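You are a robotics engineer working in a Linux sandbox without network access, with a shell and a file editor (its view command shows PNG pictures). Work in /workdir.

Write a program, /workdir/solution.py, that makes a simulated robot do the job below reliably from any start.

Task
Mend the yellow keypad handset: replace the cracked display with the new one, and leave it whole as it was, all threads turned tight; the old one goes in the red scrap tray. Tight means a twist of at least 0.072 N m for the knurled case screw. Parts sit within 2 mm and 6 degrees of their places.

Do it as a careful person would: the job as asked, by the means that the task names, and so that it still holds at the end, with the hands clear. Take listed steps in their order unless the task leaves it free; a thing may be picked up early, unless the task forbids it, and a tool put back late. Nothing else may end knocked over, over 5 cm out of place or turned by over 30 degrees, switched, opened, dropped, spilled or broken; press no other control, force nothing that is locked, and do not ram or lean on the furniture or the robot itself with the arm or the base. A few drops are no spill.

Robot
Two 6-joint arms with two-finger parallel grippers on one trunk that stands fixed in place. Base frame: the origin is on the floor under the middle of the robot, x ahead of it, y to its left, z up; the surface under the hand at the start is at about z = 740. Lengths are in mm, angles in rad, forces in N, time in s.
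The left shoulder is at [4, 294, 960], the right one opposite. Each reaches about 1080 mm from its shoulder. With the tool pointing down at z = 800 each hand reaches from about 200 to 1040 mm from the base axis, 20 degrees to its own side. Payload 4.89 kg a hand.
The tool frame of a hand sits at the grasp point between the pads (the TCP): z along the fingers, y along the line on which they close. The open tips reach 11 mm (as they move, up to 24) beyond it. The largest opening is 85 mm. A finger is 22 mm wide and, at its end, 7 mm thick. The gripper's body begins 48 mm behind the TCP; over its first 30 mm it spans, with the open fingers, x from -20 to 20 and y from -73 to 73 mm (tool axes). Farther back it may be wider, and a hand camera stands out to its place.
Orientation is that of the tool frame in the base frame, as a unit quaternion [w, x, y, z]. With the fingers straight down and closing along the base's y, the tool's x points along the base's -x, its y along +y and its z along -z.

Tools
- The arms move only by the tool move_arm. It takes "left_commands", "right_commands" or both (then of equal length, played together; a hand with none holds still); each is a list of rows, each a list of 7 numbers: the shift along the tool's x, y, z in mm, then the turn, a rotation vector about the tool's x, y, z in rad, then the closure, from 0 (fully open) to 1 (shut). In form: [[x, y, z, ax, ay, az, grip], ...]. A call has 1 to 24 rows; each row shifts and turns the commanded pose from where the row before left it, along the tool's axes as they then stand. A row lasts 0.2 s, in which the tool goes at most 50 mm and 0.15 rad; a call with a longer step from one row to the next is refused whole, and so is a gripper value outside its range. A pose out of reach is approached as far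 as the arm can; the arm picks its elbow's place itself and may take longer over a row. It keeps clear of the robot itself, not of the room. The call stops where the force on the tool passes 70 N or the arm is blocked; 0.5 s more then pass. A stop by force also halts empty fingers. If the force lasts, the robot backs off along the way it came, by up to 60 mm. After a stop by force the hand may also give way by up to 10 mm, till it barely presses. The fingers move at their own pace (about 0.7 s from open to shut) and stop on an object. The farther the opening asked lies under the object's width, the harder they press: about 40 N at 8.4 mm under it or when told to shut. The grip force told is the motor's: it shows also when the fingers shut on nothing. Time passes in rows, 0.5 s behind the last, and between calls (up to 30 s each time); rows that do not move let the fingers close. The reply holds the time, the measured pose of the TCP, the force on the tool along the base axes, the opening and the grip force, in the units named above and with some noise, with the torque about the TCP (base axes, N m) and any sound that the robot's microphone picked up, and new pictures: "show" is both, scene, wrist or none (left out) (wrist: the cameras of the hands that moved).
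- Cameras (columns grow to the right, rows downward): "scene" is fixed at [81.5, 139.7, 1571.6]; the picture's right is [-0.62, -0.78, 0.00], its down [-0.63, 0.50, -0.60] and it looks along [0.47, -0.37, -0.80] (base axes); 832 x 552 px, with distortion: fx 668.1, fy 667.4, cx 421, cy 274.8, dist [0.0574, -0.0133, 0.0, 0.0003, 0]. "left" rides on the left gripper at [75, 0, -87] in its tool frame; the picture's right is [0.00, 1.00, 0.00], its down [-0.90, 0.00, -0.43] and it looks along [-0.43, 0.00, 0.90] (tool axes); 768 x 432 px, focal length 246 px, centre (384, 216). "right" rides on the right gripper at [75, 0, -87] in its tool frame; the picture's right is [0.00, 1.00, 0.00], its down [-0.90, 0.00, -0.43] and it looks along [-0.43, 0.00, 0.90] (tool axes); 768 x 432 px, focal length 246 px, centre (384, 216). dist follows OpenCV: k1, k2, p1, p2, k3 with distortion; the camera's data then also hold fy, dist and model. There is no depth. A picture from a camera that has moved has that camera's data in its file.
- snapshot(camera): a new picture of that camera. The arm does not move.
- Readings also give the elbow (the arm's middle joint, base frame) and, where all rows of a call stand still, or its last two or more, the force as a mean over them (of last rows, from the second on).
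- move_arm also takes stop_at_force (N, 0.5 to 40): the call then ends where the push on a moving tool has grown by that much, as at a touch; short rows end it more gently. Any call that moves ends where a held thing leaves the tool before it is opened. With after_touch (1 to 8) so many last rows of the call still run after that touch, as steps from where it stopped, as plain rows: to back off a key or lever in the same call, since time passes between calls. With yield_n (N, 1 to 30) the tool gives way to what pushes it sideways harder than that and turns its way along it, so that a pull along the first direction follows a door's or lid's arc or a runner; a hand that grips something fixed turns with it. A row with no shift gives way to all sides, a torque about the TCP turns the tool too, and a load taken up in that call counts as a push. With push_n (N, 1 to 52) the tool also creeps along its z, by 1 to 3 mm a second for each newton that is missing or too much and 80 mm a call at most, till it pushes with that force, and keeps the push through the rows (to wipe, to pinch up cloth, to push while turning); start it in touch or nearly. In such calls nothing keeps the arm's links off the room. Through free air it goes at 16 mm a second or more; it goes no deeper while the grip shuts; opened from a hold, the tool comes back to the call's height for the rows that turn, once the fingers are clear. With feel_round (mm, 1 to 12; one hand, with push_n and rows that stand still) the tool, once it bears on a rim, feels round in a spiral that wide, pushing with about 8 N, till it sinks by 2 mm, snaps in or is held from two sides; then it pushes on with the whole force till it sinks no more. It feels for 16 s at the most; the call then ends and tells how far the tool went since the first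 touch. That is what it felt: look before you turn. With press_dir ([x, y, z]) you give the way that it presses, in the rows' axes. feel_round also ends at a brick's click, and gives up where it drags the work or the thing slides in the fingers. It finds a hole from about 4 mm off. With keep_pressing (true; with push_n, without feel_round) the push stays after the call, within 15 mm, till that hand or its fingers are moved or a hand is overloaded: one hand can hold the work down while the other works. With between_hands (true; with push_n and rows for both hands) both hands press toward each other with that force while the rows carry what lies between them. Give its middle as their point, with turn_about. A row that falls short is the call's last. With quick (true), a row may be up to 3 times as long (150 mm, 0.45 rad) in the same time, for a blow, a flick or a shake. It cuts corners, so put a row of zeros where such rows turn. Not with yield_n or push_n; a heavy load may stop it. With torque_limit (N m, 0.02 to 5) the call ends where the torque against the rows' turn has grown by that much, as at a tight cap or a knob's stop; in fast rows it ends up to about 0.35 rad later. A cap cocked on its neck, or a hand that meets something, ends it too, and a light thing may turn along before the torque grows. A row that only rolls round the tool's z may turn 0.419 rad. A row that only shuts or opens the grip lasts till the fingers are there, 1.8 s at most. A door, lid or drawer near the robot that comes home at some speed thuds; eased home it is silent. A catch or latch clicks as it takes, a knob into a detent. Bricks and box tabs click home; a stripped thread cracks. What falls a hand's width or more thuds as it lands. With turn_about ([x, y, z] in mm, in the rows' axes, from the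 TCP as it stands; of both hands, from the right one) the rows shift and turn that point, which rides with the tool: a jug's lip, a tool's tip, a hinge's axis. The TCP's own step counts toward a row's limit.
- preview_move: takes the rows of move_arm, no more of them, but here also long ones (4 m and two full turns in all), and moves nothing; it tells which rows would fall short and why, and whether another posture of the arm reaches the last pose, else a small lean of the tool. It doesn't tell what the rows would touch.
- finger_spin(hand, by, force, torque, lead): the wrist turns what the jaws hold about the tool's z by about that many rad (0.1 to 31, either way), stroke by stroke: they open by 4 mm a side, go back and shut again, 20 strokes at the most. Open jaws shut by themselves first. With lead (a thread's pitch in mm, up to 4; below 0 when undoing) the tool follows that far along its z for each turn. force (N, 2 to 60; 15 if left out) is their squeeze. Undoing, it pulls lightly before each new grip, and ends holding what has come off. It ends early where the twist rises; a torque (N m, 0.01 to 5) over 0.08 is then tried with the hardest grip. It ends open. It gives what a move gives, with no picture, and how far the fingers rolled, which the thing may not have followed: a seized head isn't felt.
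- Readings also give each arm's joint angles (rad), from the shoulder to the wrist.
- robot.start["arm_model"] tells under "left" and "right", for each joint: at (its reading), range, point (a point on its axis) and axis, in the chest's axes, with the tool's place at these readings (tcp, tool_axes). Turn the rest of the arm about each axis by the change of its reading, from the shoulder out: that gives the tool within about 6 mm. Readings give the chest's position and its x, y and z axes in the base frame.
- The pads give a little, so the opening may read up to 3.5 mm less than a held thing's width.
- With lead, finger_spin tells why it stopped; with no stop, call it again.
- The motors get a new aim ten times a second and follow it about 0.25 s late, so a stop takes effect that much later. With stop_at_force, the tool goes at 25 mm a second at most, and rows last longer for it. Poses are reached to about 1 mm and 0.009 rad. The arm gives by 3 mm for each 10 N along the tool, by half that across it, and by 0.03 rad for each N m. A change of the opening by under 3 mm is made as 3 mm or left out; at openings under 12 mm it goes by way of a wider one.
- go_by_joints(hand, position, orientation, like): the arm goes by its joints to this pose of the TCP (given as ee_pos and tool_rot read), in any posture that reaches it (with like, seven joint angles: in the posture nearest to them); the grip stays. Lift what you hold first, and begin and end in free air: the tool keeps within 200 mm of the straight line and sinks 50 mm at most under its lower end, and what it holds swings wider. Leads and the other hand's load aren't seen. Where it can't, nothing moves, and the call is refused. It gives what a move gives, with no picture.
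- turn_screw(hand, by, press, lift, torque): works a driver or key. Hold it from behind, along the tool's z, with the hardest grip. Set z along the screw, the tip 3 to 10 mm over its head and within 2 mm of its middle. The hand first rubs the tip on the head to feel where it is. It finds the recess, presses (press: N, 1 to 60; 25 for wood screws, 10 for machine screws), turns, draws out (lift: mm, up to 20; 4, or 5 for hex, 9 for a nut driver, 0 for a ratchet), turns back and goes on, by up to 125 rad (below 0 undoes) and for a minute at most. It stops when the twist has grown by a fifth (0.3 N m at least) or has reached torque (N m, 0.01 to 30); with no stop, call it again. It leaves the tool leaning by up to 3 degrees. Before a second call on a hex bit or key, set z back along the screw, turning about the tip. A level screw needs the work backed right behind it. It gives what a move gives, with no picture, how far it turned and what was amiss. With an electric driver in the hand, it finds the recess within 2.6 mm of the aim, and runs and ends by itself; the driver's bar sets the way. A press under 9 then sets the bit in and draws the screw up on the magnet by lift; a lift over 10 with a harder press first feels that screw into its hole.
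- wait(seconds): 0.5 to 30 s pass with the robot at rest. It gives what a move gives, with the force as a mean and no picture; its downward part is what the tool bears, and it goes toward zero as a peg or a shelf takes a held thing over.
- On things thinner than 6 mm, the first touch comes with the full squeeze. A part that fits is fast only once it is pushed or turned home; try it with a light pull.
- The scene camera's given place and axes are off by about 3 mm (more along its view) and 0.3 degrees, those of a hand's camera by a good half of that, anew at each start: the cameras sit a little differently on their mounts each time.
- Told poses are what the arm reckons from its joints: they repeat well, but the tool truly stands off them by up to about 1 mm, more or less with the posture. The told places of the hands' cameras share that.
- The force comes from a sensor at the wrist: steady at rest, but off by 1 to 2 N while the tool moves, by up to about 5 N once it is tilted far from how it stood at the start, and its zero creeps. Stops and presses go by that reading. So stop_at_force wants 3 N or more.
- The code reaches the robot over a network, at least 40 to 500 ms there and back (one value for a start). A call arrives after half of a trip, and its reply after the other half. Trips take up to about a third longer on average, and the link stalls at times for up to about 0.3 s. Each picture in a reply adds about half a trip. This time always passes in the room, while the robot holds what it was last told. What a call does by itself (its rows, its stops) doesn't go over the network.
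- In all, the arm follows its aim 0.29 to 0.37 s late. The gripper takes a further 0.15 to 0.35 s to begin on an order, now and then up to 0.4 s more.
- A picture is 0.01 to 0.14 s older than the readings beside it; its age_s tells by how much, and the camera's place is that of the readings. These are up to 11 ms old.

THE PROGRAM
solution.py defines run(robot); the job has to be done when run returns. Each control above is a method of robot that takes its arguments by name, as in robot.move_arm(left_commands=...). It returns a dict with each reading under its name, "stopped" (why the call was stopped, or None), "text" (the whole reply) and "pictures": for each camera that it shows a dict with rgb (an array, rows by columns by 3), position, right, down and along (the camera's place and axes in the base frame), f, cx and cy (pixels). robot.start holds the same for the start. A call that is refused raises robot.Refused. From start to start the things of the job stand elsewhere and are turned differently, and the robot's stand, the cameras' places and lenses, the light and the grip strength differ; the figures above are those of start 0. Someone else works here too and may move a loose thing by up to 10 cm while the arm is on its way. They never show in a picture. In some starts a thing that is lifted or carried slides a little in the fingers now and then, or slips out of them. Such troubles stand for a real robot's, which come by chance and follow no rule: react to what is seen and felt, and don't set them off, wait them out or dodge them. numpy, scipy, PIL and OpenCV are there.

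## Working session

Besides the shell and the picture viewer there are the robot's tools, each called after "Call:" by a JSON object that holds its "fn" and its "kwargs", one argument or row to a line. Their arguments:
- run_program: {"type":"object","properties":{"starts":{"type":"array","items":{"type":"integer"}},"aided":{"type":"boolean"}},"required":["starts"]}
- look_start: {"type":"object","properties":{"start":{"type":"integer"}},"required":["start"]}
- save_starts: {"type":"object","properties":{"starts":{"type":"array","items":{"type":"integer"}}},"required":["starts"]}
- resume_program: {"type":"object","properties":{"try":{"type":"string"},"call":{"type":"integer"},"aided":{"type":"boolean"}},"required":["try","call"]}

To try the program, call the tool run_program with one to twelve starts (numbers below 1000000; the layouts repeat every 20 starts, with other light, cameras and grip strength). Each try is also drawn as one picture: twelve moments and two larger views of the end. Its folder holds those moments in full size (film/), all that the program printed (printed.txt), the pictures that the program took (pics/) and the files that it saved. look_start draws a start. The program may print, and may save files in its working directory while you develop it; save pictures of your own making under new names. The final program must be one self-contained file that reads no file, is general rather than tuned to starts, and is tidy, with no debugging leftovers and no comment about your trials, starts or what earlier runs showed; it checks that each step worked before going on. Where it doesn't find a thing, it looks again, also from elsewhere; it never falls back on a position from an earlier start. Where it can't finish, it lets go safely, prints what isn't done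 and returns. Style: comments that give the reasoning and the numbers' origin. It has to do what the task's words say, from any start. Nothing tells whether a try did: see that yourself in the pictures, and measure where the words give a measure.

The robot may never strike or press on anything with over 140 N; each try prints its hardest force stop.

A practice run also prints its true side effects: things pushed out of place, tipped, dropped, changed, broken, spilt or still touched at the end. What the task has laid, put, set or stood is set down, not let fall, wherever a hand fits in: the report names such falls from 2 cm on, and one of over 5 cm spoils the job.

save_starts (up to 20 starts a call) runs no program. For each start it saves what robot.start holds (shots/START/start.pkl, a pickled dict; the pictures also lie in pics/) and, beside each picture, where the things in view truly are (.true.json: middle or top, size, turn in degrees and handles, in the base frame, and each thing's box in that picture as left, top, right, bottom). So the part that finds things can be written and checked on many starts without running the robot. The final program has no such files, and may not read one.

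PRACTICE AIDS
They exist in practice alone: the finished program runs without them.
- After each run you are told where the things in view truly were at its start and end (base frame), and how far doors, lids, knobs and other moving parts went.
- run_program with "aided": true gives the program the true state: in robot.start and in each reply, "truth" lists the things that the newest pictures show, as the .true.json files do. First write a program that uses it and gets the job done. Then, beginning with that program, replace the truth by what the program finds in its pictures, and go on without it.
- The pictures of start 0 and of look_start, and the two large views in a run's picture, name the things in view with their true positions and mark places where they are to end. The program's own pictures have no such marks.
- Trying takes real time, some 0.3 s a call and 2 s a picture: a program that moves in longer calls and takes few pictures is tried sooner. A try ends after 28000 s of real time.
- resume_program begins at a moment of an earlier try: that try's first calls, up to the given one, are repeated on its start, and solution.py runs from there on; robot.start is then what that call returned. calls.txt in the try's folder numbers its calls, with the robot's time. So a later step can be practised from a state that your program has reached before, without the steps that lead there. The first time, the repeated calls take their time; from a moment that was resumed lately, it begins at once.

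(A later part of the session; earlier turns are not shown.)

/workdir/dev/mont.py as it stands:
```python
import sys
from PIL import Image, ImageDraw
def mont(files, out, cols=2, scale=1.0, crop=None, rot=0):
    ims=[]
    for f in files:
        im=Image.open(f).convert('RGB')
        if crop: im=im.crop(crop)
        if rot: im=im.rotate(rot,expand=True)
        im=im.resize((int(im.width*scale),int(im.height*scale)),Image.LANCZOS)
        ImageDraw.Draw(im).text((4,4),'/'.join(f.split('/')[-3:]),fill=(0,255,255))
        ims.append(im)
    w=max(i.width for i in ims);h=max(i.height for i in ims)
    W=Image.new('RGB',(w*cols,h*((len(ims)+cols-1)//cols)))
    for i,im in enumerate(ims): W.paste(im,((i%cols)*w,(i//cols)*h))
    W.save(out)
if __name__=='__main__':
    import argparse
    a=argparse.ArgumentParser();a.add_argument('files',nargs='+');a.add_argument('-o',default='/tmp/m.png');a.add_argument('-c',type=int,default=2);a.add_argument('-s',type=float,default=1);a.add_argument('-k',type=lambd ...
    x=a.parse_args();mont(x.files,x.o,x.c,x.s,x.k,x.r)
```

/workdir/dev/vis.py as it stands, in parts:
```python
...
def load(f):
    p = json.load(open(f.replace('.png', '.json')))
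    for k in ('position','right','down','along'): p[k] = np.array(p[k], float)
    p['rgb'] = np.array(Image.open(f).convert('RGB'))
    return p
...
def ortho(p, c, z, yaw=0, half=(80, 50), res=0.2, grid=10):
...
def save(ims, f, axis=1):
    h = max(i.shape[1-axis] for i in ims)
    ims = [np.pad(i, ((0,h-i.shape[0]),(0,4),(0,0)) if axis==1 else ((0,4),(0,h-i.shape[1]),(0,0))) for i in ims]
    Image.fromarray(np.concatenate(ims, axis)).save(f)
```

```bash
cd /workdir; cat runs/007_start0/printed.txt | cut -c1-220 | sed 's/stop=None//; s/knurled case screw//' | grep -vE "camera|shield|lens|bracket|module|motor|holder"
```

```text
at screw t=8.6 p=[ 473.5 -209.2  798.9] c=[ 474.  -210.   798.9] rot=[-0.005 -0.    -2.597] F=[0.5 0.4 0.2] T=[-0.06  0.07  0.01] w=22.4 ff=0.0  []
stroke 0 t=12.9 p=[ 473.7 -209.4  799.8] c=[ 474.  -210.   798.9] rot=[ 0.003 -0.003  2.599] F=[0.38 0.14 0.17] T=[-0.03  0.05  0.02] w=13.7 ff=40.0  []
stroke 1 t=21.2 p=[ 473.6 -209.4  800.2] c=[ 474.  -210.   799.3] rot=[ 0.    -0.003  2.603] F=[-0.05 -0.23  2.99] T=[0.01 0.08 0.01] w=13.7 ff=40.1  []
stroke 2 t=29.6 p=[ 473.1 -209.3  799.4] c=[ 474.  -210.   799.7] rot=[ 0.003 -0.003  2.599] F=[-0.02 -0.16 -0.43] T=[-0.01  0.06  0.02] w=13.7 ff=39.8  []
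 pull t=31.4 p=[ 473.3 -209.4  802.5] c=[ 474.  -210.   803.7] rot=[ 0.003 -0.003  2.599] F=[ 0.52  0.3  -2.16] T=[ 0.    0.08 -0.01] w=13.7 ff=39.9  []
     yellow front cover [535.0, -210.0, 770.0] [58.0, 136.0, 11.0] -90.0 0 [764.0, 776.0]
      [474.0, -210.0, 779.0] [14.0, 14.0, 13.0] 83.0 0 [772.0, 785.0]
      [596.0, -210.0, 777.0] [14.0, 14.0, 13.0] -90.0 0 [770.0, 783.0]
stroke 3 t=41.2 p=[ 473.8 -209.5  799.9] c=[ 474.  -210.   800.1] rot=[0.    0.    2.603] F=[ 0.72  0.36 -0.04] T=[-0.07  0.03  0.01] w=13.7 ff=40.0  []
 pull t=43.0 p=[ 474.1 -209.7  802.3] c=[ 474.  -210.   804.1] rot=[0.    0.003 2.603] F=[ 2.13 -0.36 -3.1 ] T=[-0.04  0.05 -0.01] w=13.7 ff=39.7  []
     yellow front cover [535.0, -210.0, 769.0] [58.0, 136.0, 11.0] -90.0 1 [762.0, 776.0]
      [474.0, -210.0, 779.0] [14.0, 14.0, 13.0] 21.0 1 [772.0, 786.0]
      [596.0, -210.0, 774.0] [14.0, 14.0, 13.0] -90.0 1 [768.0, 781.0]
stroke 4 t=52.6 p=[ 473.8 -209.7  799.9] c=[ 474.  -210.   800.5] rot=[ 0.    -0.005  2.603] F=[ 0.15 -0.28  2.89] T=[-0.01  0.08  0.01] w=13.7 ff=40.0  []
 pull t=54.4 p=[ 473.7 -209.9  802.4] c=[ 474.  -210.   804.5] rot=[ 0.003 -0.003  2.597] F=[ 0.79 -0.03 -2.31] T=[0.06 0.06 0.01] w=13.7 ff=39.9  []
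     yellow front cover [535.0, -210.0, 770.0] [58.0, 136.0, 11.0] -90.0 0 [764.0, 776.0]
      [474.0, -210.0, 780.0] [14.0, 14.0, 13.0] -41.0 0 [773.0, 786.0]
      [596.0, -210.0, 776.0] [14.0, 14.0, 13.0] -90.0 0 [770.0, 783.0]
stroke 5 t=64.1 p=[ 474.3 -209.7  800. ] c=[ 474.  -210.   800.9] rot=[-0.003  0.     2.599] F=[ 0.57  0.52 -0.24] T=[-0.08  0.05  0.01] w=13.7 ff=39.7  []
 pull t=65.9 p=[ 474.3 -209.6  802.2] c=[ 474.  -210.   804.9] rot=[-0.003  0.003  2.597] F=[ 2.3  -0.56 -3.01] T=[-0.15 -0.03  0.  ] w=13.7 ff=39.9  []
     yellow front cover [535.0, -210.0, 769.0] [58.0, 136.0, 11.0] -90.0 1 [762.0, 776.0]
      [474.0, -210.0, 780.0] [14.0, 14.0, 13.0] -103.0 1 [773.0, 787.0]
      [596.0, -210.0, 775.0] [14.0, 14.0, 13.0] -90.0 1 [768.0, 781.0]
stroke 6 t=76.1 p=[ 473.5 -209.7  799.4] c=[ 474.  -210.   801.3] rot=[ 0.    -0.003  2.601] F=[ 0.7   0.35 -0.21] T=[-0.1   0.09  0.  ] w=13.2 ff=39.6  []
 pull t=77.8 p=[ 473.6 -209.5  803.4] c=[ 474.  -210.   805.3] rot=[ 0.    -0.003  2.601] F=[ 0.23  0.43 -0.41] T=[-0.09  0.04  0.  ] w=13.2 ff=40.3  []
     yellow front cover [535.0, -210.0, 768.0] [58.0, 136.0, 11.0] -90.0 0 [762.0, 773.0]
      [474.0, -210.0, 782.0] [14.0, 14.0, 13.0] -165.0 0 [775.0, 788.0]
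      [596.0, -210.0, 774.0] [14.0, 14.0, 13.0] -90.0 0 [768.0, 781.0]
up t=79.4 p=[ 473.6 -209.6  813.5] c=[ 474.  -210.   815.3] rot=[ 0.    -0.003  2.601] F=[ 0.3  0.3 -0.8] T=[-0.04  0.04 -0.01] w=13.2 ff=39.6  []
     yellow front cover [535.0, -210.0, 768.0] [58.0, 136.0, 11.0] -90.0 0 [762.0, 773.0]
      [474.0, -210.0, 792.0] [14.0, 14.0, 13.0] -165.0 0 [785.0, 798.0]
      [596.0, -210.0, 774.0] [14.0, 14.0, 13.0] -90.0 0 [768.0, 781.0]
in block t=86.7 p=[ 435.2 -379.2  776.3] c=[ 435.  -380.   776.3] rot=[-0.004  0.     0.006] F=[ 0.1 -0.2  0.2] T=[ 0.03 -0.01  0.03] w=13.2 ff=39.3 stop=stopped in row 6 (right hand): the force on the tool changed by as
      [435.0, -380.0, 755.0] [14.0, 14.0, 13.0] 46.0 0 [748.0, 761.0]
      [596.0, -210.0, 774.0] [14.0, 14.0, 13.0] -90.0 0 [768.0, 781.0]
      [435.0, -380.0, 753.0] [14.0, 14.0, 13.0] 46.0 0 [746.0, 759.0]
      [596.0, -210.0, 774.0] [14.0, 14.0, 13.0] -90.0 0 [768.0, 781.0]
at screw t=95.6 p=[ 594.9 -208.5  798.2] c=[ 596.  -210.   798.9] rot=[-0.    -0.003 -2.59 ] F=[0.9 0.5 0.1] T=[-0.06  0.13  0.02] w=21.3 ff=0.0  []
stroke 0 t=99.9 p=[ 595.3 -209.2  798.9] c=[ 596.  -210.   798.9] rot=[0.    0.003 2.611] F=[ 1.98 -1.6   2.26] T=[-0.04  0.07  0.  ] w=13.7 ff=39.5  []
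stroke 1 t=108.2 p=[ 595.5 -209.2  798.7] c=[ 596.  -210.   799.3] rot=[-0.003  0.     2.609] F=[ 1.92 -2.2   1.44] T=[-0.06 -0.03 -0.01] w=13.7 ff=39.8  []
stroke 2 t=116.3 p=[ 595.4 -209.1  798.6] c=[ 596.  -210.   799.7] rot=[0.    0.008 2.613] F=[ 2.68 -1.23 -0.4 ] T=[-0.09  0.01  0.  ] w=13.7 ff=40.0  []
stroke 3 t=124.8 p=[ 595.1 -209.1  798.6] c=[ 596.  -210.   800.1] rot=[0.003 0.003 2.608] F=[-0.3  -1.16  2.57] T=[-0.07  0.04  0.  ] w=13.7 ff=39.8  []
stroke 4 t=133.2 p=[ 595.5 -209.3  798.7] c=[ 596.  -210.   800.5] rot=[-0.008  0.003  2.611] F=[ 1.69 -1.94  1.78] T=[-0.06  0.05  0.  ] w=13.2 ff=39.8  []
stroke 5 t=141.7 p=[ 595.5 -209.3  798.9] c=[ 596.  -210.   800.9] rot=[-0.008  0.005  2.609] F=[ 1.95 -1.9   2.  ] T=[ 0.01  0.03 -0.01] w=13.7 ff=39.9  []
stroke 6 t=150.2 p=[ 595.3 -209.1  798. ] c=[ 596.  -210.   801.3] rot=[-0.005  0.003  2.608] F=[ 0.28  0.04 -0.46] T=[-0.05  0.06  0.01] w=13.7 ff=40.2  []
 pull t=151.9 p=[ 595.4 -209.1  801.9] c=[ 596.  -210.   805.3] rot=[-0.005  0.003  2.608] F=[ 0.1   0.05 -1.02] T=[-0.01 -0.01  0.01] w=13.7 ff=39.8  []
     yellow front cover [535.0, -210.0, 768.0] [58.0, 136.0, 11.0] -90.0 0 [762.0, 773.0]
      [435.0, -380.0, 753.0] [14.0, 14.0, 13.0] 46.0 0 [746.0, 759.0]
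      [595.0, -209.0, 782.0] [14.0, 14.0, 13.0] -163.0 0 [775.0, 788.0]
up t=153.5 p=[ 594.7 -208.5  812.5] c=[ 596.  -210.   815.3] rot=[-0.005  0.003  2.608] F=[ 0.1  0.4 -0.8] T=[-0.04  0.02  0.  ] w=13.7 ff=39.5  []
     yellow front cover [535.0, -210.0, 768.0] [58.0, 136.0, 11.0] -90.0 0 [762.0, 773.0]
      [435.0, -380.0, 753.0] [14.0, 14.0, 13.0] 46.0 0 [746.0, 759.0]
      [595.0, -209.0, 792.0] [14.0, 14.0, 13.0] -163.0 0 [785.0, 799.0]
in block t=161.1 p=[ 435.2 -339.6  776.2] c=[ 435.  -340.   776.2] rot=[-0.002  0.004  0.01 ] F=[ 0.3 -0.4  0. ] T=[0.06 0.03 0.01] w=13.7 ff=40.1 stop=stopped in row 6 (right hand): the force on the tool changed by as m
      [435.0, -380.0, 753.0] [14.0, 14.0, 13.0] 46.0 0 [746.0, 759.0]
      [435.0, -340.0, 756.0] [14.0, 14.0, 13.0] 49.0 0 [750.0, 763.0]
      [435.0, -380.0, 753.0] [14.0, 14.0, 13.0] 46.0 0 [746.0, 759.0]
      [435.0, -340.0, 753.0] [14.0, 14.0, 13.0] 46.0 0 [746.0, 759.0]
     keypad [507.0, -210.0, 771.0] [42.0, 42.0, 7.0] -90.0 0 [767.0, 774.0]
     earpiece capsule [582.0, -210.0, 769.0] [22.0, 8.0, 4.0] -90.0 0 [767.0, 771.0]
     yellow front cover [535.0, -210.0, 768.0] [58.0, 136.0, 11.0] -90.0 0 [762.0, 773.0]
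     handset body [535.0, -210.0, 762.0] [58.0, 136.0, 20.0] -90.0 0 [752.0, 772.0]
at cover t=168.0 p=[ 534.  -208.7  784. ] c=[ 535. -210.  784.] rot=[0.    0.    0.008] F=[0.6 0.4 0. ] T=[-0.06  0.08  0.02] w=70.3 ff=0.0  []
grip t=169.4 p=[ 533.9 -209.   784.1] c=[ 535. -210.  784.] rot=[-0.002  0.     0.008] F=[ 0.88 -0.71  0.88] T=[-0.01  0.09  0.03] w=58.0 ff=23.6  []
lift t=170.9 p=[ 534.2 -208.9  784.9] c=[ 535. -210.  786.] rot=[-0.002  0.     0.008] F=[ 0.47 -0.09 -0.22] T=[-0.06  0.01  0.02] w=58.0 ff=23.8  []
     keypad [507.0, -210.0, 771.0] [42.0, 42.0, 7.0] -90.0 0 [767.0, 774.0]
     earpiece capsule [582.0, -209.0, 769.0] [22.0, 8.0, 4.0] -90.0 0 [767.0, 771.0]
     yellow front cover [535.0, -209.0, 769.0] [58.0, 136.0, 11.0] -90.0 0 [763.0, 774.0]
     handset body [535.0, -210.0, 762.0] [58.0, 136.0, 20.0] -90.0 0 [752.0, 772.0]
lift t=172.7 p=[ 534.1 -209.2  787. ] c=[ 535. -210.  788.] rot=[-0.002  0.     0.008] F=[ 0.43  0.01 -0.34] T=[0.01 0.07 0.01] w=58.0 ff=23.3  []
     keypad [507.0, -210.0, 771.0] [42.0, 42.0, 7.0] -90.0 0 [767.0, 774.0]
     earpiece capsule [582.0, -209.0, 769.0] [22.0, 8.0, 4.0] -90.0 0 [767.0, 771.0]
     yellow front cover [535.0, -209.0, 771.0] [58.0, 136.0, 11.0] -90.0 0 [765.0, 776.0]
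     handset body [535.0, -210.0, 762.0] [58.0, 136.0, 20.0] -90.0 0 [752.0, 772.0]
lift t=174.7 p=[ 533.9 -209.   790.1] c=[ 535. -210.  791.] rot=[-0.002  0.     0.008] F=[ 0.41 -0.2  -0.36] T=[0.07 0.05 0.  ] w=58.0 ff=22.9  []
     keypad [507.0, -210.0, 771.0] [42.0, 42.0, 7.0] -90.0 0 [767.0, 774.0]
     earpiece capsule [582.0, -209.0, 769.0] [22.0, 8.0, 4.0] -90.0 0 [767.0, 771.0]
     yellow front cover [535.0, -209.0, 774.0] [58.0, 136.0, 11.0] -90.0 0 [768.0, 779.0]
     handset body [535.0, -210.0, 762.0] [58.0, 136.0, 20.0] -90.0 0 [752.0, 772.0]
     new display [428.0, -62.0, 754.0] [44.0, 46.0, 4.0] -87.0 0 [752.0, 756.0]
     display retainer [535.0, -210.0, 765.0] [50.0, 106.0, 6.0] -90.0 0 [762.0, 768.0]
     keypad [507.0, -210.0, 771.0] [42.0, 42.0, 7.0] -90.0 0 [767.0, 774.0]
     earpiece capsule [582.0, -209.0, 769.0] [22.0, 8.0, 4.0] -90.0 0 [767.0, 771.0]
     yellow front cover [534.0, -209.0, 792.0] [58.0, 136.0, 11.0] -90.0 0 [786.0, 797.0]
      [435.0, -380.0, 753.0] [14.0, 14.0, 13.0] 46.0 0 [746.0, 759.0]
      [435.0, -340.0, 753.0] [14.0, 14.0, 13.0] 46.0 0 [746.0, 759.0]
     cracked display [555.0, -210.0, 764.0] [44.0, 46.0, 4.0] -90.0 0 [762.0, 766.0]
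     red scrap tray [575.0, -390.0, 744.0] [120.0, 100.0] -90.0 None None
     handset body [535.0, -210.0, 762.0] [58.0, 136.0, 20.0] -90.0 0 [752.0, 772.0]
     screw block [435.0, -360.0, 746.0] [76.0, 34.0, 12.0] -90.0 0 [740.0, 752.0]
     red scrap tray [575.0, -390.0, 751.0] [130.0, 110.0, 22.0] -90.0 0 [740.0, 762.0]
     spares board [524.0, 3.0, 749.0] [200.0, 290.0, 19.0] -87.0 0 [740.0, 759.0]
     repair leaflet [797.0, -198.0, 873.0] [420.0, 193.0, 265.0] -90.0 0 [740.0, 1005.0]
cover down t=183.6 p=[571.1  57.6 771. ] c=[575.3  55.8 771. ] rot=[0.   0.   0.06] F=[ 0.4 -0.1  0.2] T=[0.01 0.04 0.02] w=58.0 ff=23.2 stop=stopped in row 6 (right hand): the force on the tool changed by as much as was
     yellow front cover [572.0, 57.0, 755.0] [58.0, 136.0, 11.0] -87.0 0 [749.0, 761.0]
view t=188.8 p=[ 564.1 -208.1  789.9] c=[ 565.4 -210.   789.2] rot=[0.    0.446 0.012] F=[-0.1  0.3 -0.1] T=[-0.08 -0.05  0.06] w=85.1 ff=0.0  []
     new display [428.0, -62.0, 754.0] [44.0, 46.0, 4.0] -87.0 0 [752.0, 756.0]
     display retainer [535.0, -210.0, 765.0] [50.0, 106.0, 6.0] -90.0 0 [762.0, 768.0]
     keypad [507.0, -210.0, 771.0] [42.0, 42.0, 7.0] -90.0 0 [767.0, 774.0]
     earpiece capsule [582.0, -209.0, 769.0] [22.0, 8.0, 4.0] -90.0 0 [767.0, 771.0]
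     yellow front cover [572.0, 57.0, 755.0] [58.0, 136.0, 11.0] -87.0 0 [749.0, 761.0]
      [435.0, -380.0, 753.0] [14.0, 14.0, 13.0] 46.0 0 [746.0, 759.0]
      [435.0, -340.0, 753.0] [14.0, 14.0, 13.0] 46.0 0 [746.0, 759.0]
     cracked display [555.0, -210.0, 764.0] [44.0, 46.0, 4.0] -90.0 0 [762.0, 766.0]
     red scrap tray [575.0, -390.0, 744.0] [120.0, 100.0] -90.0 None None
     handset body [535.0, -210.0, 762.0] [58.0, 136.0, 20.0] -90.0 0 [752.0, 772.0]
     red scrap tray [575.0, -390.0, 751.0] [130.0, 110.0, 22.0] -90.0 0 [740.0, 762.0]
     screw block [435.0, -360.0, 746.0] [76.0, 34.0, 12.0] -90.0 0 [740.0, 752.0]
     spares board [524.0, 3.0, 749.0] [200.0, 290.0, 19.0] -87.0 0 [740.0, 759.0]
     repair leaflet [797.0, -198.0, 873.0] [420.0, 193.0, 265.0] -90.0 0 [740.0, 1005.0]
view t=190.8 p=[ 534.2 -208.5  798.8] c=[ 535. -210.  798.] rot=[ 0.    -0.002  0.012] F=[ 0.7 -0.5  0. ] T=[0.08 0.09 0.02] w=85.1 ff=0.1  []
     new display [428.0, -62.0, 754.0] [44.0, 46.0, 4.0] -87.0 0 [752.0, 756.0]
     display retainer [535.0, -210.0, 765.0] [50.0, 106.0, 6.0] -90.0 0 [762.0, 768.0]
     keypad [507.0, -210.0, 771.0] [42.0, 42.0, 7.0] -90.0 0 [767.0, 774.0]
     earpiece capsule [582.0, -209.0, 769.0] [22.0, 8.0, 4.0] -90.0 0 [767.0, 771.0]
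     yellow front cover [572.0, 57.0, 755.0] [58.0, 136.0, 11.0] -87.0 0 [749.0, 761.0]
      [435.0, -380.0, 753.0] [14.0, 14.0, 13.0] 46.0 0 [746.0, 759.0]
      [435.0, -340.0, 753.0] [14.0, 14.0, 13.0] 46.0 0 [746.0, 759.0]
     cracked display [555.0, -210.0, 764.0] [44.0, 46.0, 4.0] -90.0 0 [762.0, 766.0]
     red scrap tray [575.0, -390.0, 744.0] [120.0, 100.0] -90.0 None None
     handset body [535.0, -210.0, 762.0] [58.0, 136.0, 20.0] -90.0 0 [752.0, 772.0]
     screw block [435.0, -360.0, 746.0] [76.0, 34.0, 12.0] -90.0 0 [740.0, 752.0]
     red scrap tray [575.0, -390.0, 751.0] [130.0, 110.0, 22.0] -90.0 0 [740.0, 762.0]
     spares board [524.0, 3.0, 749.0] [200.0, 290.0, 19.0] -87.0 0 [740.0, 759.0]
     repair leaflet [797.0, -198.0, 873.0] [420.0, 193.0, 265.0] -90.0 0 [740.0, 1005.0]
view t=194.3 p=[ 534.  -208.3  799. ] c=[ 535. -210.  798.] rot=[-0.002  0.004  1.585] F=[ 0.3 -0.2  0.1] T=[0.03 0.03 0.01] w=85.1 ff=0.0  []
     new display [428.0, -62.0, 754.0] [44.0, 46.0, 4.0] -87.0 0 [752.0, 756.0]
     display retainer [535.0, -210.0, 765.0] [50.0, 106.0, 6.0] -90.0 0 [762.0, 768.0]
     keypad [507.0, -210.0, 771.0] [42.0, 42.0, 7.0] -90.0 0 [767.0, 774.0]
     earpiece capsule [582.0, -209.0, 769.0] [22.0, 8.0, 4.0] -90.0 0 [767.0, 771.0]
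     yellow front cover [572.0, 57.0, 755.0] [58.0, 136.0, 11.0] -87.0 0 [749.0, 761.0]
      [435.0, -380.0, 753.0] [14.0, 14.0, 13.0] 46.0 0 [746.0, 759.0]
      [435.0, -340.0, 753.0] [14.0, 14.0, 13.0] 46.0 0 [746.0, 759.0]
     cracked display [555.0, -210.0, 764.0] [44.0, 46.0, 4.0] -90.0 0 [762.0, 766.0]
     red scrap tray [575.0, -390.0, 744.0] [120.0, 100.0] -90.0 None None
     handset body [535.0, -210.0, 762.0] [58.0, 136.0, 20.0] -90.0 0 [752.0, 772.0]
     screw block [435.0, -360.0, 746.0] [76.0, 34.0, 12.0] -90.0 0 [740.0, 752.0]
     red scrap tray [575.0, -390.0, 751.0] [130.0, 110.0, 22.0] -90.0 0 [740.0, 762.0]
     spares board [524.0, 3.0, 749.0] [200.0, 290.0, 19.0] -87.0 0 [740.0, 759.0]
     repair leaflet [797.0, -198.0, 873.0] [420.0, 193.0, 265.0] -90.0 0 [740.0, 1005.0]
```

```bash
cd /workdir/dev; ls ../runs/007_start0/pics/*_right.png | tail -8; tail -3 ../runs/007_start0/calls.txt; python3 -c "
from vis import *
import glob
F=sorted(glob.glob('../runs/007_start0/pics/*_right.png'))
save([ortho(load(f),(535,-210),768,0,(80,42),0.14) for f in F[-3:]],'/tmp/b.png')
"; python3 mont.py $(ls ../runs/007_start0/pics/*_right.png | tail -6) -o /tmp/a.png
```

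```text
../runs/007_start0/pics/103_right.png
../runs/007_start0/pics/105_right.png
../runs/007_start0/pics/107_right.png
../runs/007_start0/pics/109_right.png
../runs/007_start0/pics/115_right.png
../runs/007_start0/pics/117_right.png
../runs/007_start0/pics/119_right.png
../runs/007_start0/pics/122_right.png
94 190.9 s snapshot
95 194.3 s move_arm
96 194.5 s snapshot
```

View /tmp/a.png

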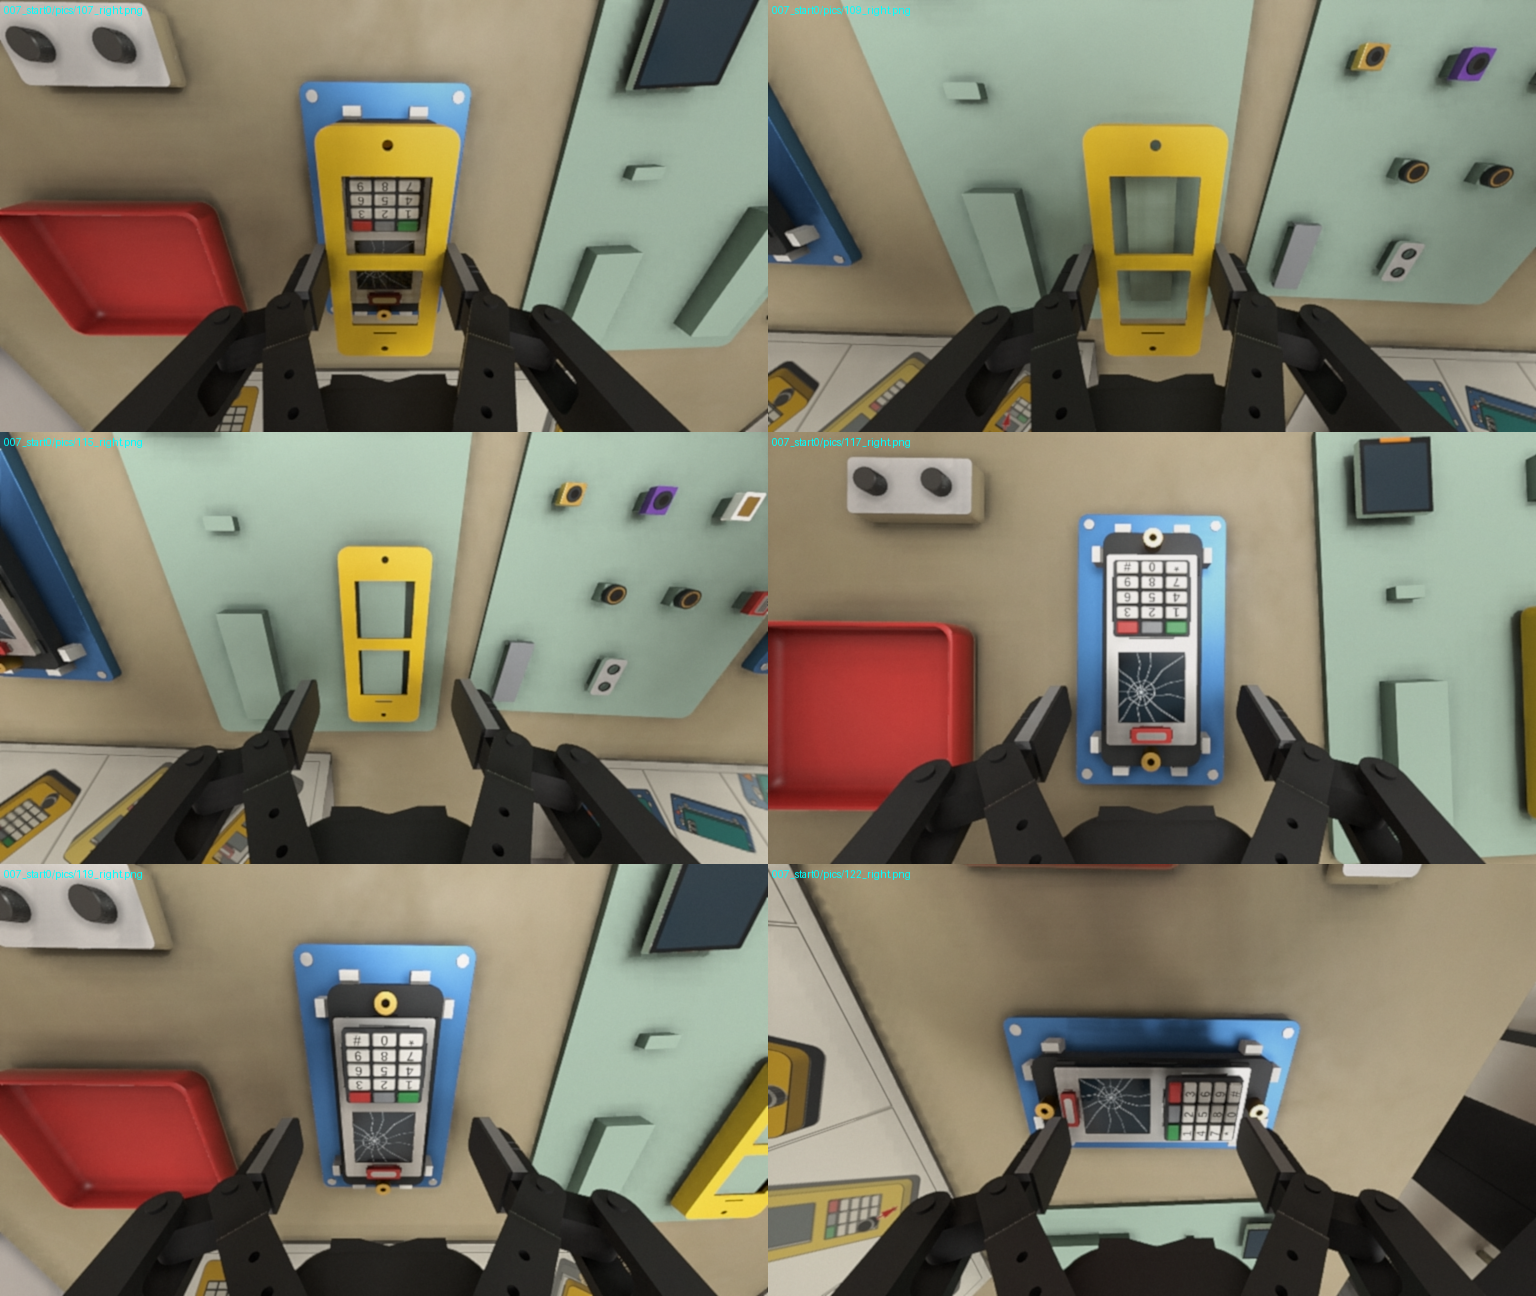

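View /tmp/b.png

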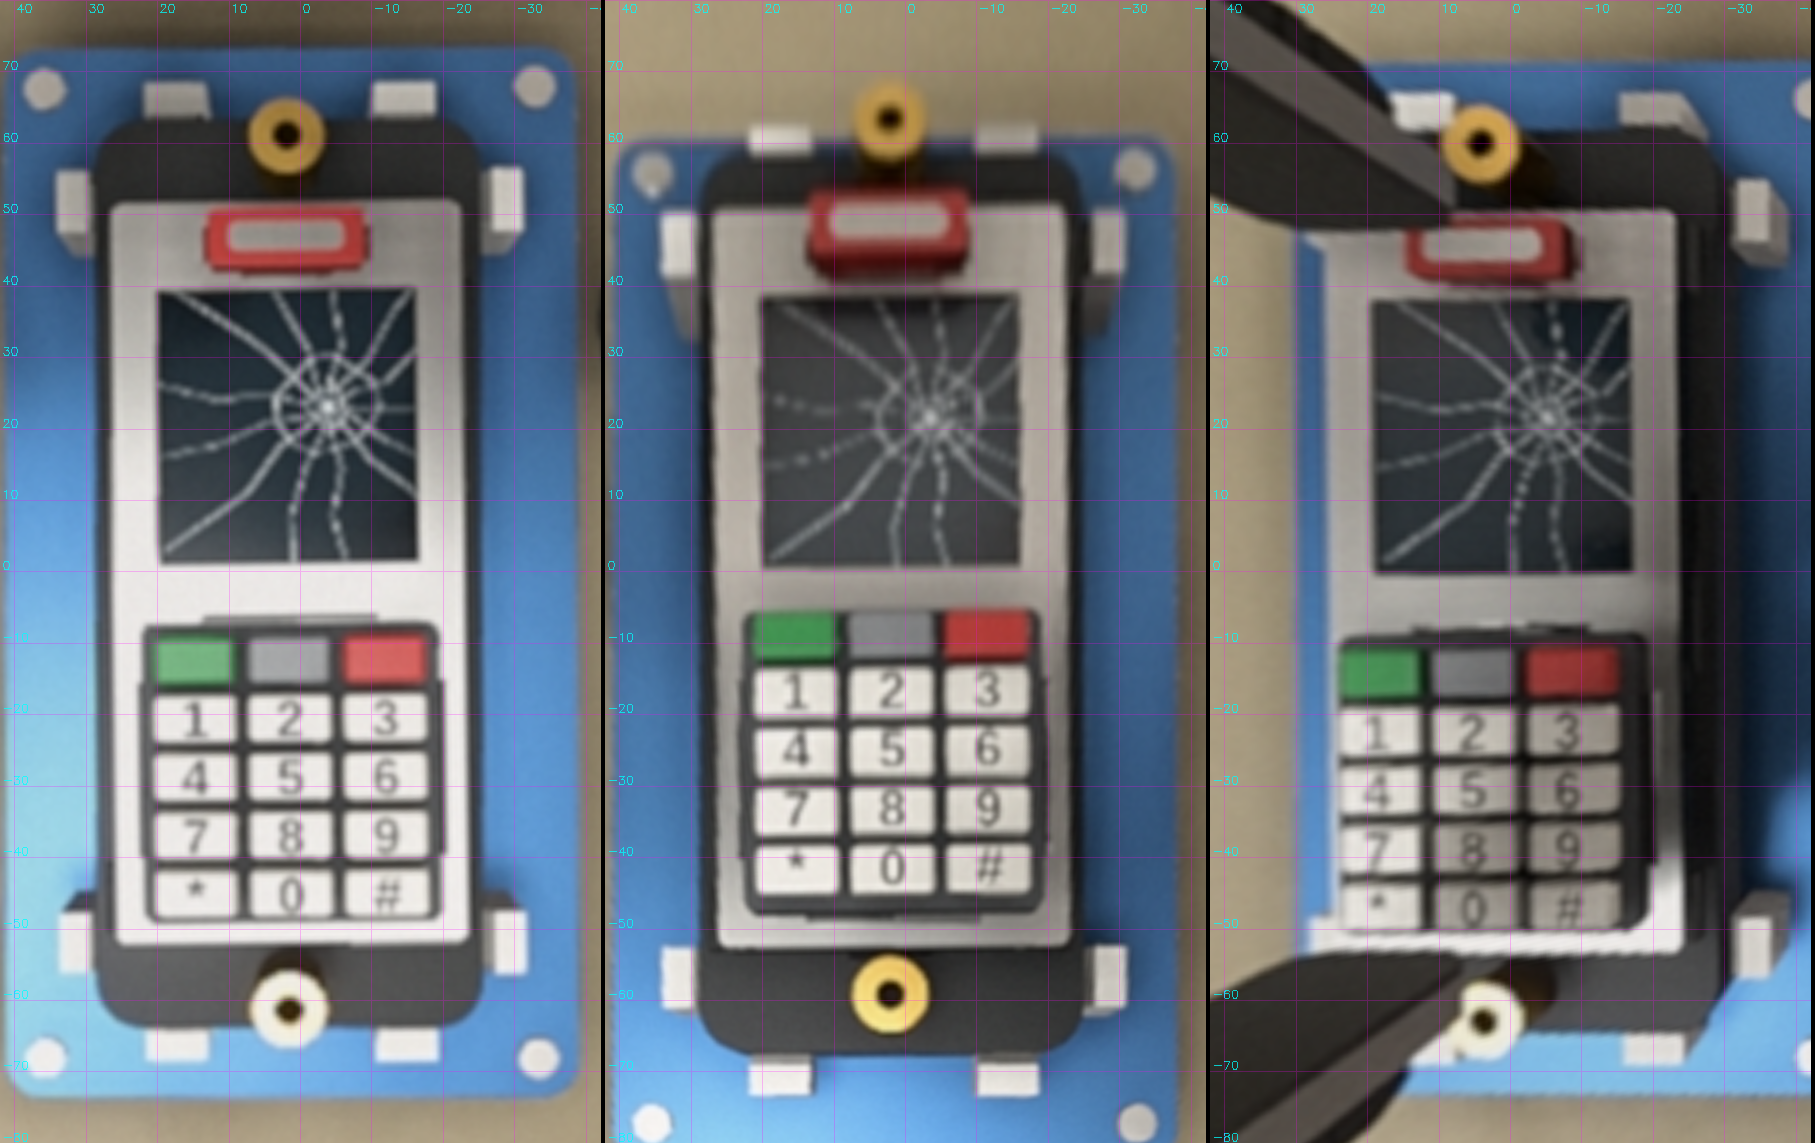

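```bash
cd /workdir; cat > dev/base.py <<'EOF'
import numpy as np, cv2, pickle, os, time, json
from scipy.spatial.transform import Rotation as Rot

def quat_R(q):
    return Rot.from_quat([q[1], q[2], q[3], q[0]]).as_matrix()

def down(yaw=0.0, pitch=0.0, roll=0.0):
    R0 = np.diag([-1.0, 1.0, -1.0])
    return Rot.from_euler('z', yaw).as_matrix() @ R0 @ Rot.from_euler('y', pitch).as_matrix() @ Rot.from_euler('x', roll).as_matrix()

def tip(w):
    return np.sqrt(57.15**2 - (w/2 - 4.9)**2) - 32.8

class Arm:
    def __init__(s, robot, side, grip=None):
        s.robot, s.side = robot, side
        s.take(robot.start); s.sync()
        s.grip = grip if grip is not None else (0.0 if s.width > 83 else 1 - s.width / 85)
    def sync(s):
        s.cp, s.cR = s.p.copy(), s.R.copy()
    def take(s, r):
        s.r = r
        s.p = np.array(r[s.side + '_ee_pos'], float)
        s.R = quat_R(r[s.side + '_tool_rot'])
        s.F = np.array(r.get(s.side + '_mean force', r[s.side + '_force']), float)
        s.T = np.array(r[s.side + '_ft_torque'], float)
        s.width = r[s.side + '_width']
        s.notes = [l for l in r['text'].split('\n') if not l.startswith(('left_', 'right_', 'chest', 'time_s', 'right joints', 'left joints', 'stopped in'))]
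        return r
    def rows(s, p, R, step=40., turn=0.14):
        p = np.array(p, float)
        rv = Rot.from_matrix(s.cR.T @ R).as_rotvec()
        n = int(max(1, np.ceil(np.linalg.norm(p - s.cp) / step - 1e-3), np.ceil(np.linalg.norm(rv) / turn)))
        out = []; Rc, pc = s.cR, s.cp
        for i in range(1, n + 1):
            d = np.round(Rc.T @ (s.cp + (p - s.cp) * i / n - pc), 1)
            a = np.round(Rot.from_matrix(Rc.T @ s.cR @ Rot.from_rotvec(rv * i / n).as_matrix()).as_rotvec(), 3)
            out.append([*d, *a, s.grip])
            pc = pc + Rc @ d; Rc = Rc @ Rot.from_rotvec(a).as_matrix()
        return [[float(v) for v in r] for r in out]
    def send(s, rows, free=False, **kw):
        kw.setdefault('show', 'none')
        r = s.take(s.robot.move_arm(**{s.side + '_commands': rows}, **kw))
        for w in rows:
            s.cp = s.cp + s.cR @ np.array(w[:3]); s.cR = s.cR @ Rot.from_rotvec(w[3:6]).as_matrix()
        if 'feel_round' in kw or 'yield_n' in kw or (r['stopped'] and ('measured one' in r['stopped'] or 'torque_limit' in kw)):
            s.sync()
        elif r['stopped'] or 'push_n' in kw:
            s.cp = np.array([s.cp[0], s.cp[1], s.p[2]])
        elif free:
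            s.cp = s.cp + 0.5 * (s.p - s.cp)
            s.cR = s.cR @ Rot.from_rotvec(0.4 * Rot.from_matrix(s.cR.T @ s.R).as_rotvec()).as_matrix()
        return r
    def go(s, p, R=None, step=40., still=1, free=True, **kw):
        R = s.cR if R is None else R
        rows = s.rows(p, R, step) + [[0,0,0,0,0,0,s.grip]] * still
        for i in range(0, len(rows), 24):
            r = s.send(rows[i:i+24], free=free and i + 24 >= len(rows), **kw)
            if r['stopped']: break
        return r
    def goz(s, z, free=False, **kw):
        return s.go([s.cp[0], s.cp[1], z], free=free, **kw)
    def jaws(s, w):
        s.grip = float(np.clip(1 - w / 85, 0, 1))
        return s.send([[0,0,0,0,0,0,s.grip]])
    def snap(s):
        r = s.robot.snapshot(camera=s.side); s.truth = r.get('truth')
        return r['pictures'][s.side]
    def show(s, *names):
        s.snap()
        print('    ', '; '.join(f"{t['name']} {t.get('centre')} y{t['yaw']} t{t.get('tilt')} {t.get('foot_top_z')}" for t in s.truth or [] if 'centre' in t and any(n in t['name'] for n in names)))
    def st(s, tag=''):
        e = Rot.from_matrix(s.R @ down().T).as_rotvec()
        print(f"{tag} t={s.r['time_s']} p={s.p} c={np.round(s.cp,1)} rot={np.round(e,3)} F={s.F} T={s.T} w={s.width} ff={s.r[s.side+'_finger_force']} {(s.r['stopped'] or '')[:90]} {s.notes or ''}")

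def rollrows(A, dyaw, step=0.41):
    n = int(np.ceil(abs(dyaw) / step))
    a = np.diff(np.round(np.linspace(0, -dyaw, n + 1), 3))
    return [[0, 0, 0, 0, 0, float(x), A.grip] for x in a]
def griprow(A, w):
    A.grip = float(np.clip(1 - w / 85, 0, 1))
    return [[0,0,0,0,0,0,A.grip]]
def thing(A, name, near=None):
    c = [t for t in A.truth if t['name'] == name and 'centre' in t]
    if near is not None: c.sort(key=lambda t: np.linalg.norm(np.array(t['centre'][:2]) - near))
    return c[0] if c else None
def board(u, v):
    a = np.radians(3)
    return np.array([524 + np.cos(a)*u - np.sin(a)*v, 3 + np.sin(a)*u + np.cos(a)*v])
def view(A, c, R):
    A.go(np.array(c) - R @ np.array([75, 0, -87.]), R)
EOF
cat > dev/e7.py <<'EOF'
def run(robot):
    L, A = Arm(robot, 'left'), Arm(robot, 'right')
    N = ('retainer', 'keypad', 'ear', 'body', 'cracked')
    A.grip = 1 - 54/85
    A.go([530, -210, 805], down()); A.st('over'); A.go([530, -210, 795], down()); A.st('over')
    A.goz(780, step=2, stop_at_force=3); A.st('touch'); A.show(*N)
    A.goz(A.cp[2] + 1.8, still=0)
    A.jaws(44); A.st('grip')
    z = A.cp[2]
    for d in (2, 5):
        A.goz(z + d, step=2, still=3); A.st('lift'); A.show(*N)
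    if thing(A, 'cracked display')['centre'][2] > 765: 
        A.goz(z, step=2); A.jaws(60); A.goz(830); return
    A.goz(z + 20, step=5); A.show(*N)
    A.go([*board(69, -48), z + 20], down(np.radians(3)), step=20); A.show(*N)
    A.goz(z - 8, step=8, still=0)
    A.goz(z - 20, step=2, stop_at_force=3); A.st('retainer down'); A.show(*N)
    A.jaws(62); A.goz(810); A.show(*N)
    A.grip = 0
    for c, R in [([535, -210, 890], down(0, 0.444)), ([535-55, -210, 875], down(0, 0)), ([555, -210-75, 875], down(np.pi/2, 0))]:
        view(A, c, R); A.st('view'); A.show(*N)
    A.grip = 1 - 50/85
    A.go([555, -210, 800], down()); A.go([555, -210, 790], down())
    A.goz(779, step=2, stop_at_force=3); A.st('touch'); A.show(*N)
    A.goz(A.cp[2] + 1.5, still=0)
    A.jaws(36); A.st('grip')
    z = A.cp[2]
    for d in (2, 4, 6):
        A.goz(z + d, step=2, still=3); A.st('lift'); A.show(*N)
    if thing(A, 'handset body')['centre'][2] > 763: 
        A.goz(z, step=2); A.jaws(60); A.goz(830); return
    A.goz(z + 20, step=5); A.show(*N)
    A.go([575, -390, z + 20], step=25); A.goz(775, step=8, still=0)
    A.goz(760, step=2, stop_at_force=3); A.st('tray'); A.jaws(56); A.goz(810); A.show(*N)
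    A.grip = 0
    for c, R in [([535, -210, 890], down(0, 0.444)), ([535-55, -210, 875], down(0, 0)), ([555, -210-75, 875], down(np.pi/2, 0))]:
        view(A, c, R); A.st('view'); A.show(*N)
EOF
cat dev/base.py dev/e7.py > solution.py
```

```text
(no output)
```

Call:
{"fn": "resume_program", "kwargs": {
  "try": "007_start0",
  "call": 96,
  "aided": true
}}

```text
start 0: the program ran to its end; ended at 259 s after 52 calls; force stops 0; side effects: none; picture: runs/008_start0/film.png
truly, at the start (base frame, mm): new display middle [428.0, -62.0, 754.0], turned -87.0 degrees; display retainer middle [535.0, -210.0, 765.0], turned -90.0 degrees; keypad middle [507.0, -210.0, 771.0], turned -90.0 degrees; yellow front cover middle [535.0, -210.0, 768.0], turned -90.0 degrees; knurled case screw middle [474.0, -210.0, 774.0], turned -90.0 degrees; knurled case screw middle [596.0, -210.0, 774.0], turned -90.0 degrees; cracked display middle [555.0, -210.0, 764.0], turned -90.0 degrees; red scrap tray top [575.0, -390.0, 744.0], turned -90.0 degrees; spares board middle [524.0, 3.0, 749.0], turned -87.0 degrees; module bracket middle [590.0, 159.0, 754.0], turned -90.0 degrees; zoom camera middle [470.0, 159.0, 754.0], turned -90.0 degrees; lens ring middle [525.0, 211.0, 754.0], turned -90.0 degrees; screw block middle [435.0, -360.0, 746.0], turned -90.0 degrees; processor shield middle [415.0, 159.0, 754.0], turned -90.0 degrees; wide camera middle [470.0, 211.0, 754.0], turned -90.0 degrees; camera bezel middle [590.0, 237.0, 754.0], turned -90.0 degrees
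truly, at the end (base frame, mm): new display middle [428.0, -62.0, 754.0], turned -87.0 degrees; display retainer middle [600.0, -41.0, 755.0], turned -87.0 degrees; keypad middle [572.0, -43.0, 761.0], turned -87.0 degrees; earpiece capsule middle [647.0, -38.0, 759.0], turned -87.0 degrees; yellow front cover middle [572.0, 57.0, 755.0], turned -87.0 degrees; knurled case screw middle [435.0, -380.0, 753.0], turned 46.0 degrees; knurled case screw middle [435.0, -340.0, 753.0], turned 46.0 degrees; cracked display middle [574.0, -391.0, 746.0], turned -90.0 degrees; red scrap tray top [575.0, -390.0, 744.0], turned -90.0 degrees; handset body middle [535.0, -210.0, 762.0], turned -90.0 degrees; red scrap tray middle [575.0, -390.0, 751.0], turned -90.0 degrees; screw block middle [435.0, -360.0, 746.0], turned -90.0 degrees; spares board middle [524.0, 3.0, 749.0], turned -87.0 degrees; repair leaflet middle [797.0, -198.0, 873.0], turned -90.0 degrees; sim holder middle [470.0, 263.0, 754.0], turned -90.0 degrees; charging port module middle [415.0, 263.0, 755.0], turned -90.0 degrees
p=[ 555.1 -209.6  791.4] c=[ 555.  -209.9  791.3] rot=[0.    0.    0.002] F=[-0.02 -0.24 -0.87] T=[0.01 0.   0.  ] w=44.0 ff=31.1  
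     display retainer [600.0, -41.0, 755.0] y-87.0 t0 [752.0, 758.0]; keypad [572.0, -43.0, 761.0] y-87.0 t0 [757.0, 764.0]; earpiece capsule [647.0, -38.0, 759.0] y-87.0 t0 [757.0, 761.0]; cracked display [555.0, -210.0, 770.0] y-90.0 t0 [768.0, 772.0]; handset body [535.0, -210.0, 762.0] y-90.0 t0 [752.0, 772.0]
     display retainer [600.0, -41.0, 755.0] y-87.0 t0 [752.0, 758.0]; keypad [572.0, -43.0, 761.0] y-87.0 t0 [757.0, 764.0]; earpiece capsule [647.0, -38.0, 759.0] y-87.0 t0 [757.0, 761.0]; cracked display [554.0, -210.0, 784.0] y-90.0 t0 [781.0, 786.0]; handset body [535.0, -210.0, 762.0] y-90.0 t0 [752.0, 772.0]
tray t=248.1 p=[ 574.8 -389.7  767.5] c=[ 575.  -390.3  767.5] rot=[0.    0.    0.002] F=[ 0.4 -0.2  0.6] T=[0.06 0.05 0.01] w=44.0 ff=31.0 stopped in row 7 (right hand): the force on the tool changed by as much as was asked; the  
     display retainer [600.0, -41.0, 755.0] y-87.0 t0 [752.0, 758.0]; keypad [572.0, -43.0, 761.0] y-87.0 t0 [757.0, 764.0]; cracked display [574.0, -391.0, 746.0] y-90.0 t0 [744.0, 748.0]; handset body [535.0, -210.0, 762.0] y-90.0 t0 [752.0, 772.0]
view t=253.0 p=[ 564.9 -209.3  778.8] c=[ 565.1 -209.6  779. ] rot=[-0.002  0.448  0.   ] F=[ 0.4 -0.5  0.3] T=[ 0.02 -0.01  0.01] w=85.1 ff=0.1  
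     display retainer [600.0, -41.0, 755.0] y-87.0 t0 [752.0, 758.0]; keypad [572.0, -43.0, 761.0] y-87.0 t0 [757.0, 764.0]; earpiece capsule [647.0, -38.0, 759.0] y-87.0 t0 [757.0, 761.0]; cracked display [574.0, -391.0, 746.0] y-90.0 t0 [744.0, 748.0]; handset body [535.0, -210.0, 762.0] y-90.0 t0 [752.0, 772.0]
view t=254.9 p=[ 555.5 -210.2  788.2] c=[ 555.3 -210.1  788.1] rot=[ 0.002 -0.004 -0.002] F=[ 0.5 -0.3  0.3] T=[0.05 0.07 0.01] w=85.1 ff=0.0  
     display retainer [600.0, -41.0, 755.0] y-87.0 t0 [752.0, 758.0]; keypad [572.0, -43.0, 761.0] y-87.0 t0 [757.0, 764.0]; cracked display [574.0, -391.0, 746.0] y-90.0 t0 [744.0, 748.0]; handset body [535.0, -210.0, 762.0] y-90.0 t0 [752.0, 772.0]
view t=258.5 p=[ 555.1 -209.7  787.8] c=[ 555.1 -209.9  787.9] rot=[ 0.002 -0.004  1.568] F=[ 0.2  0.  -0.4] T=[0.   0.03 0.  ] w=85.1 ff=0.0  
     display retainer [600.0, -41.0, 755.0] y-87.0 t0 [752.0, 758.0]; keypad [572.0, -43.0, 761.0] y-87.0 t0 [757.0, 764.0]; cracked display [574.0, -391.0, 746.0] y-90.0 t0 [744.0, 748.0]; handset body [535.0, -210.0, 762.0] y-90.0 t0 [752.0, 772.0]
```

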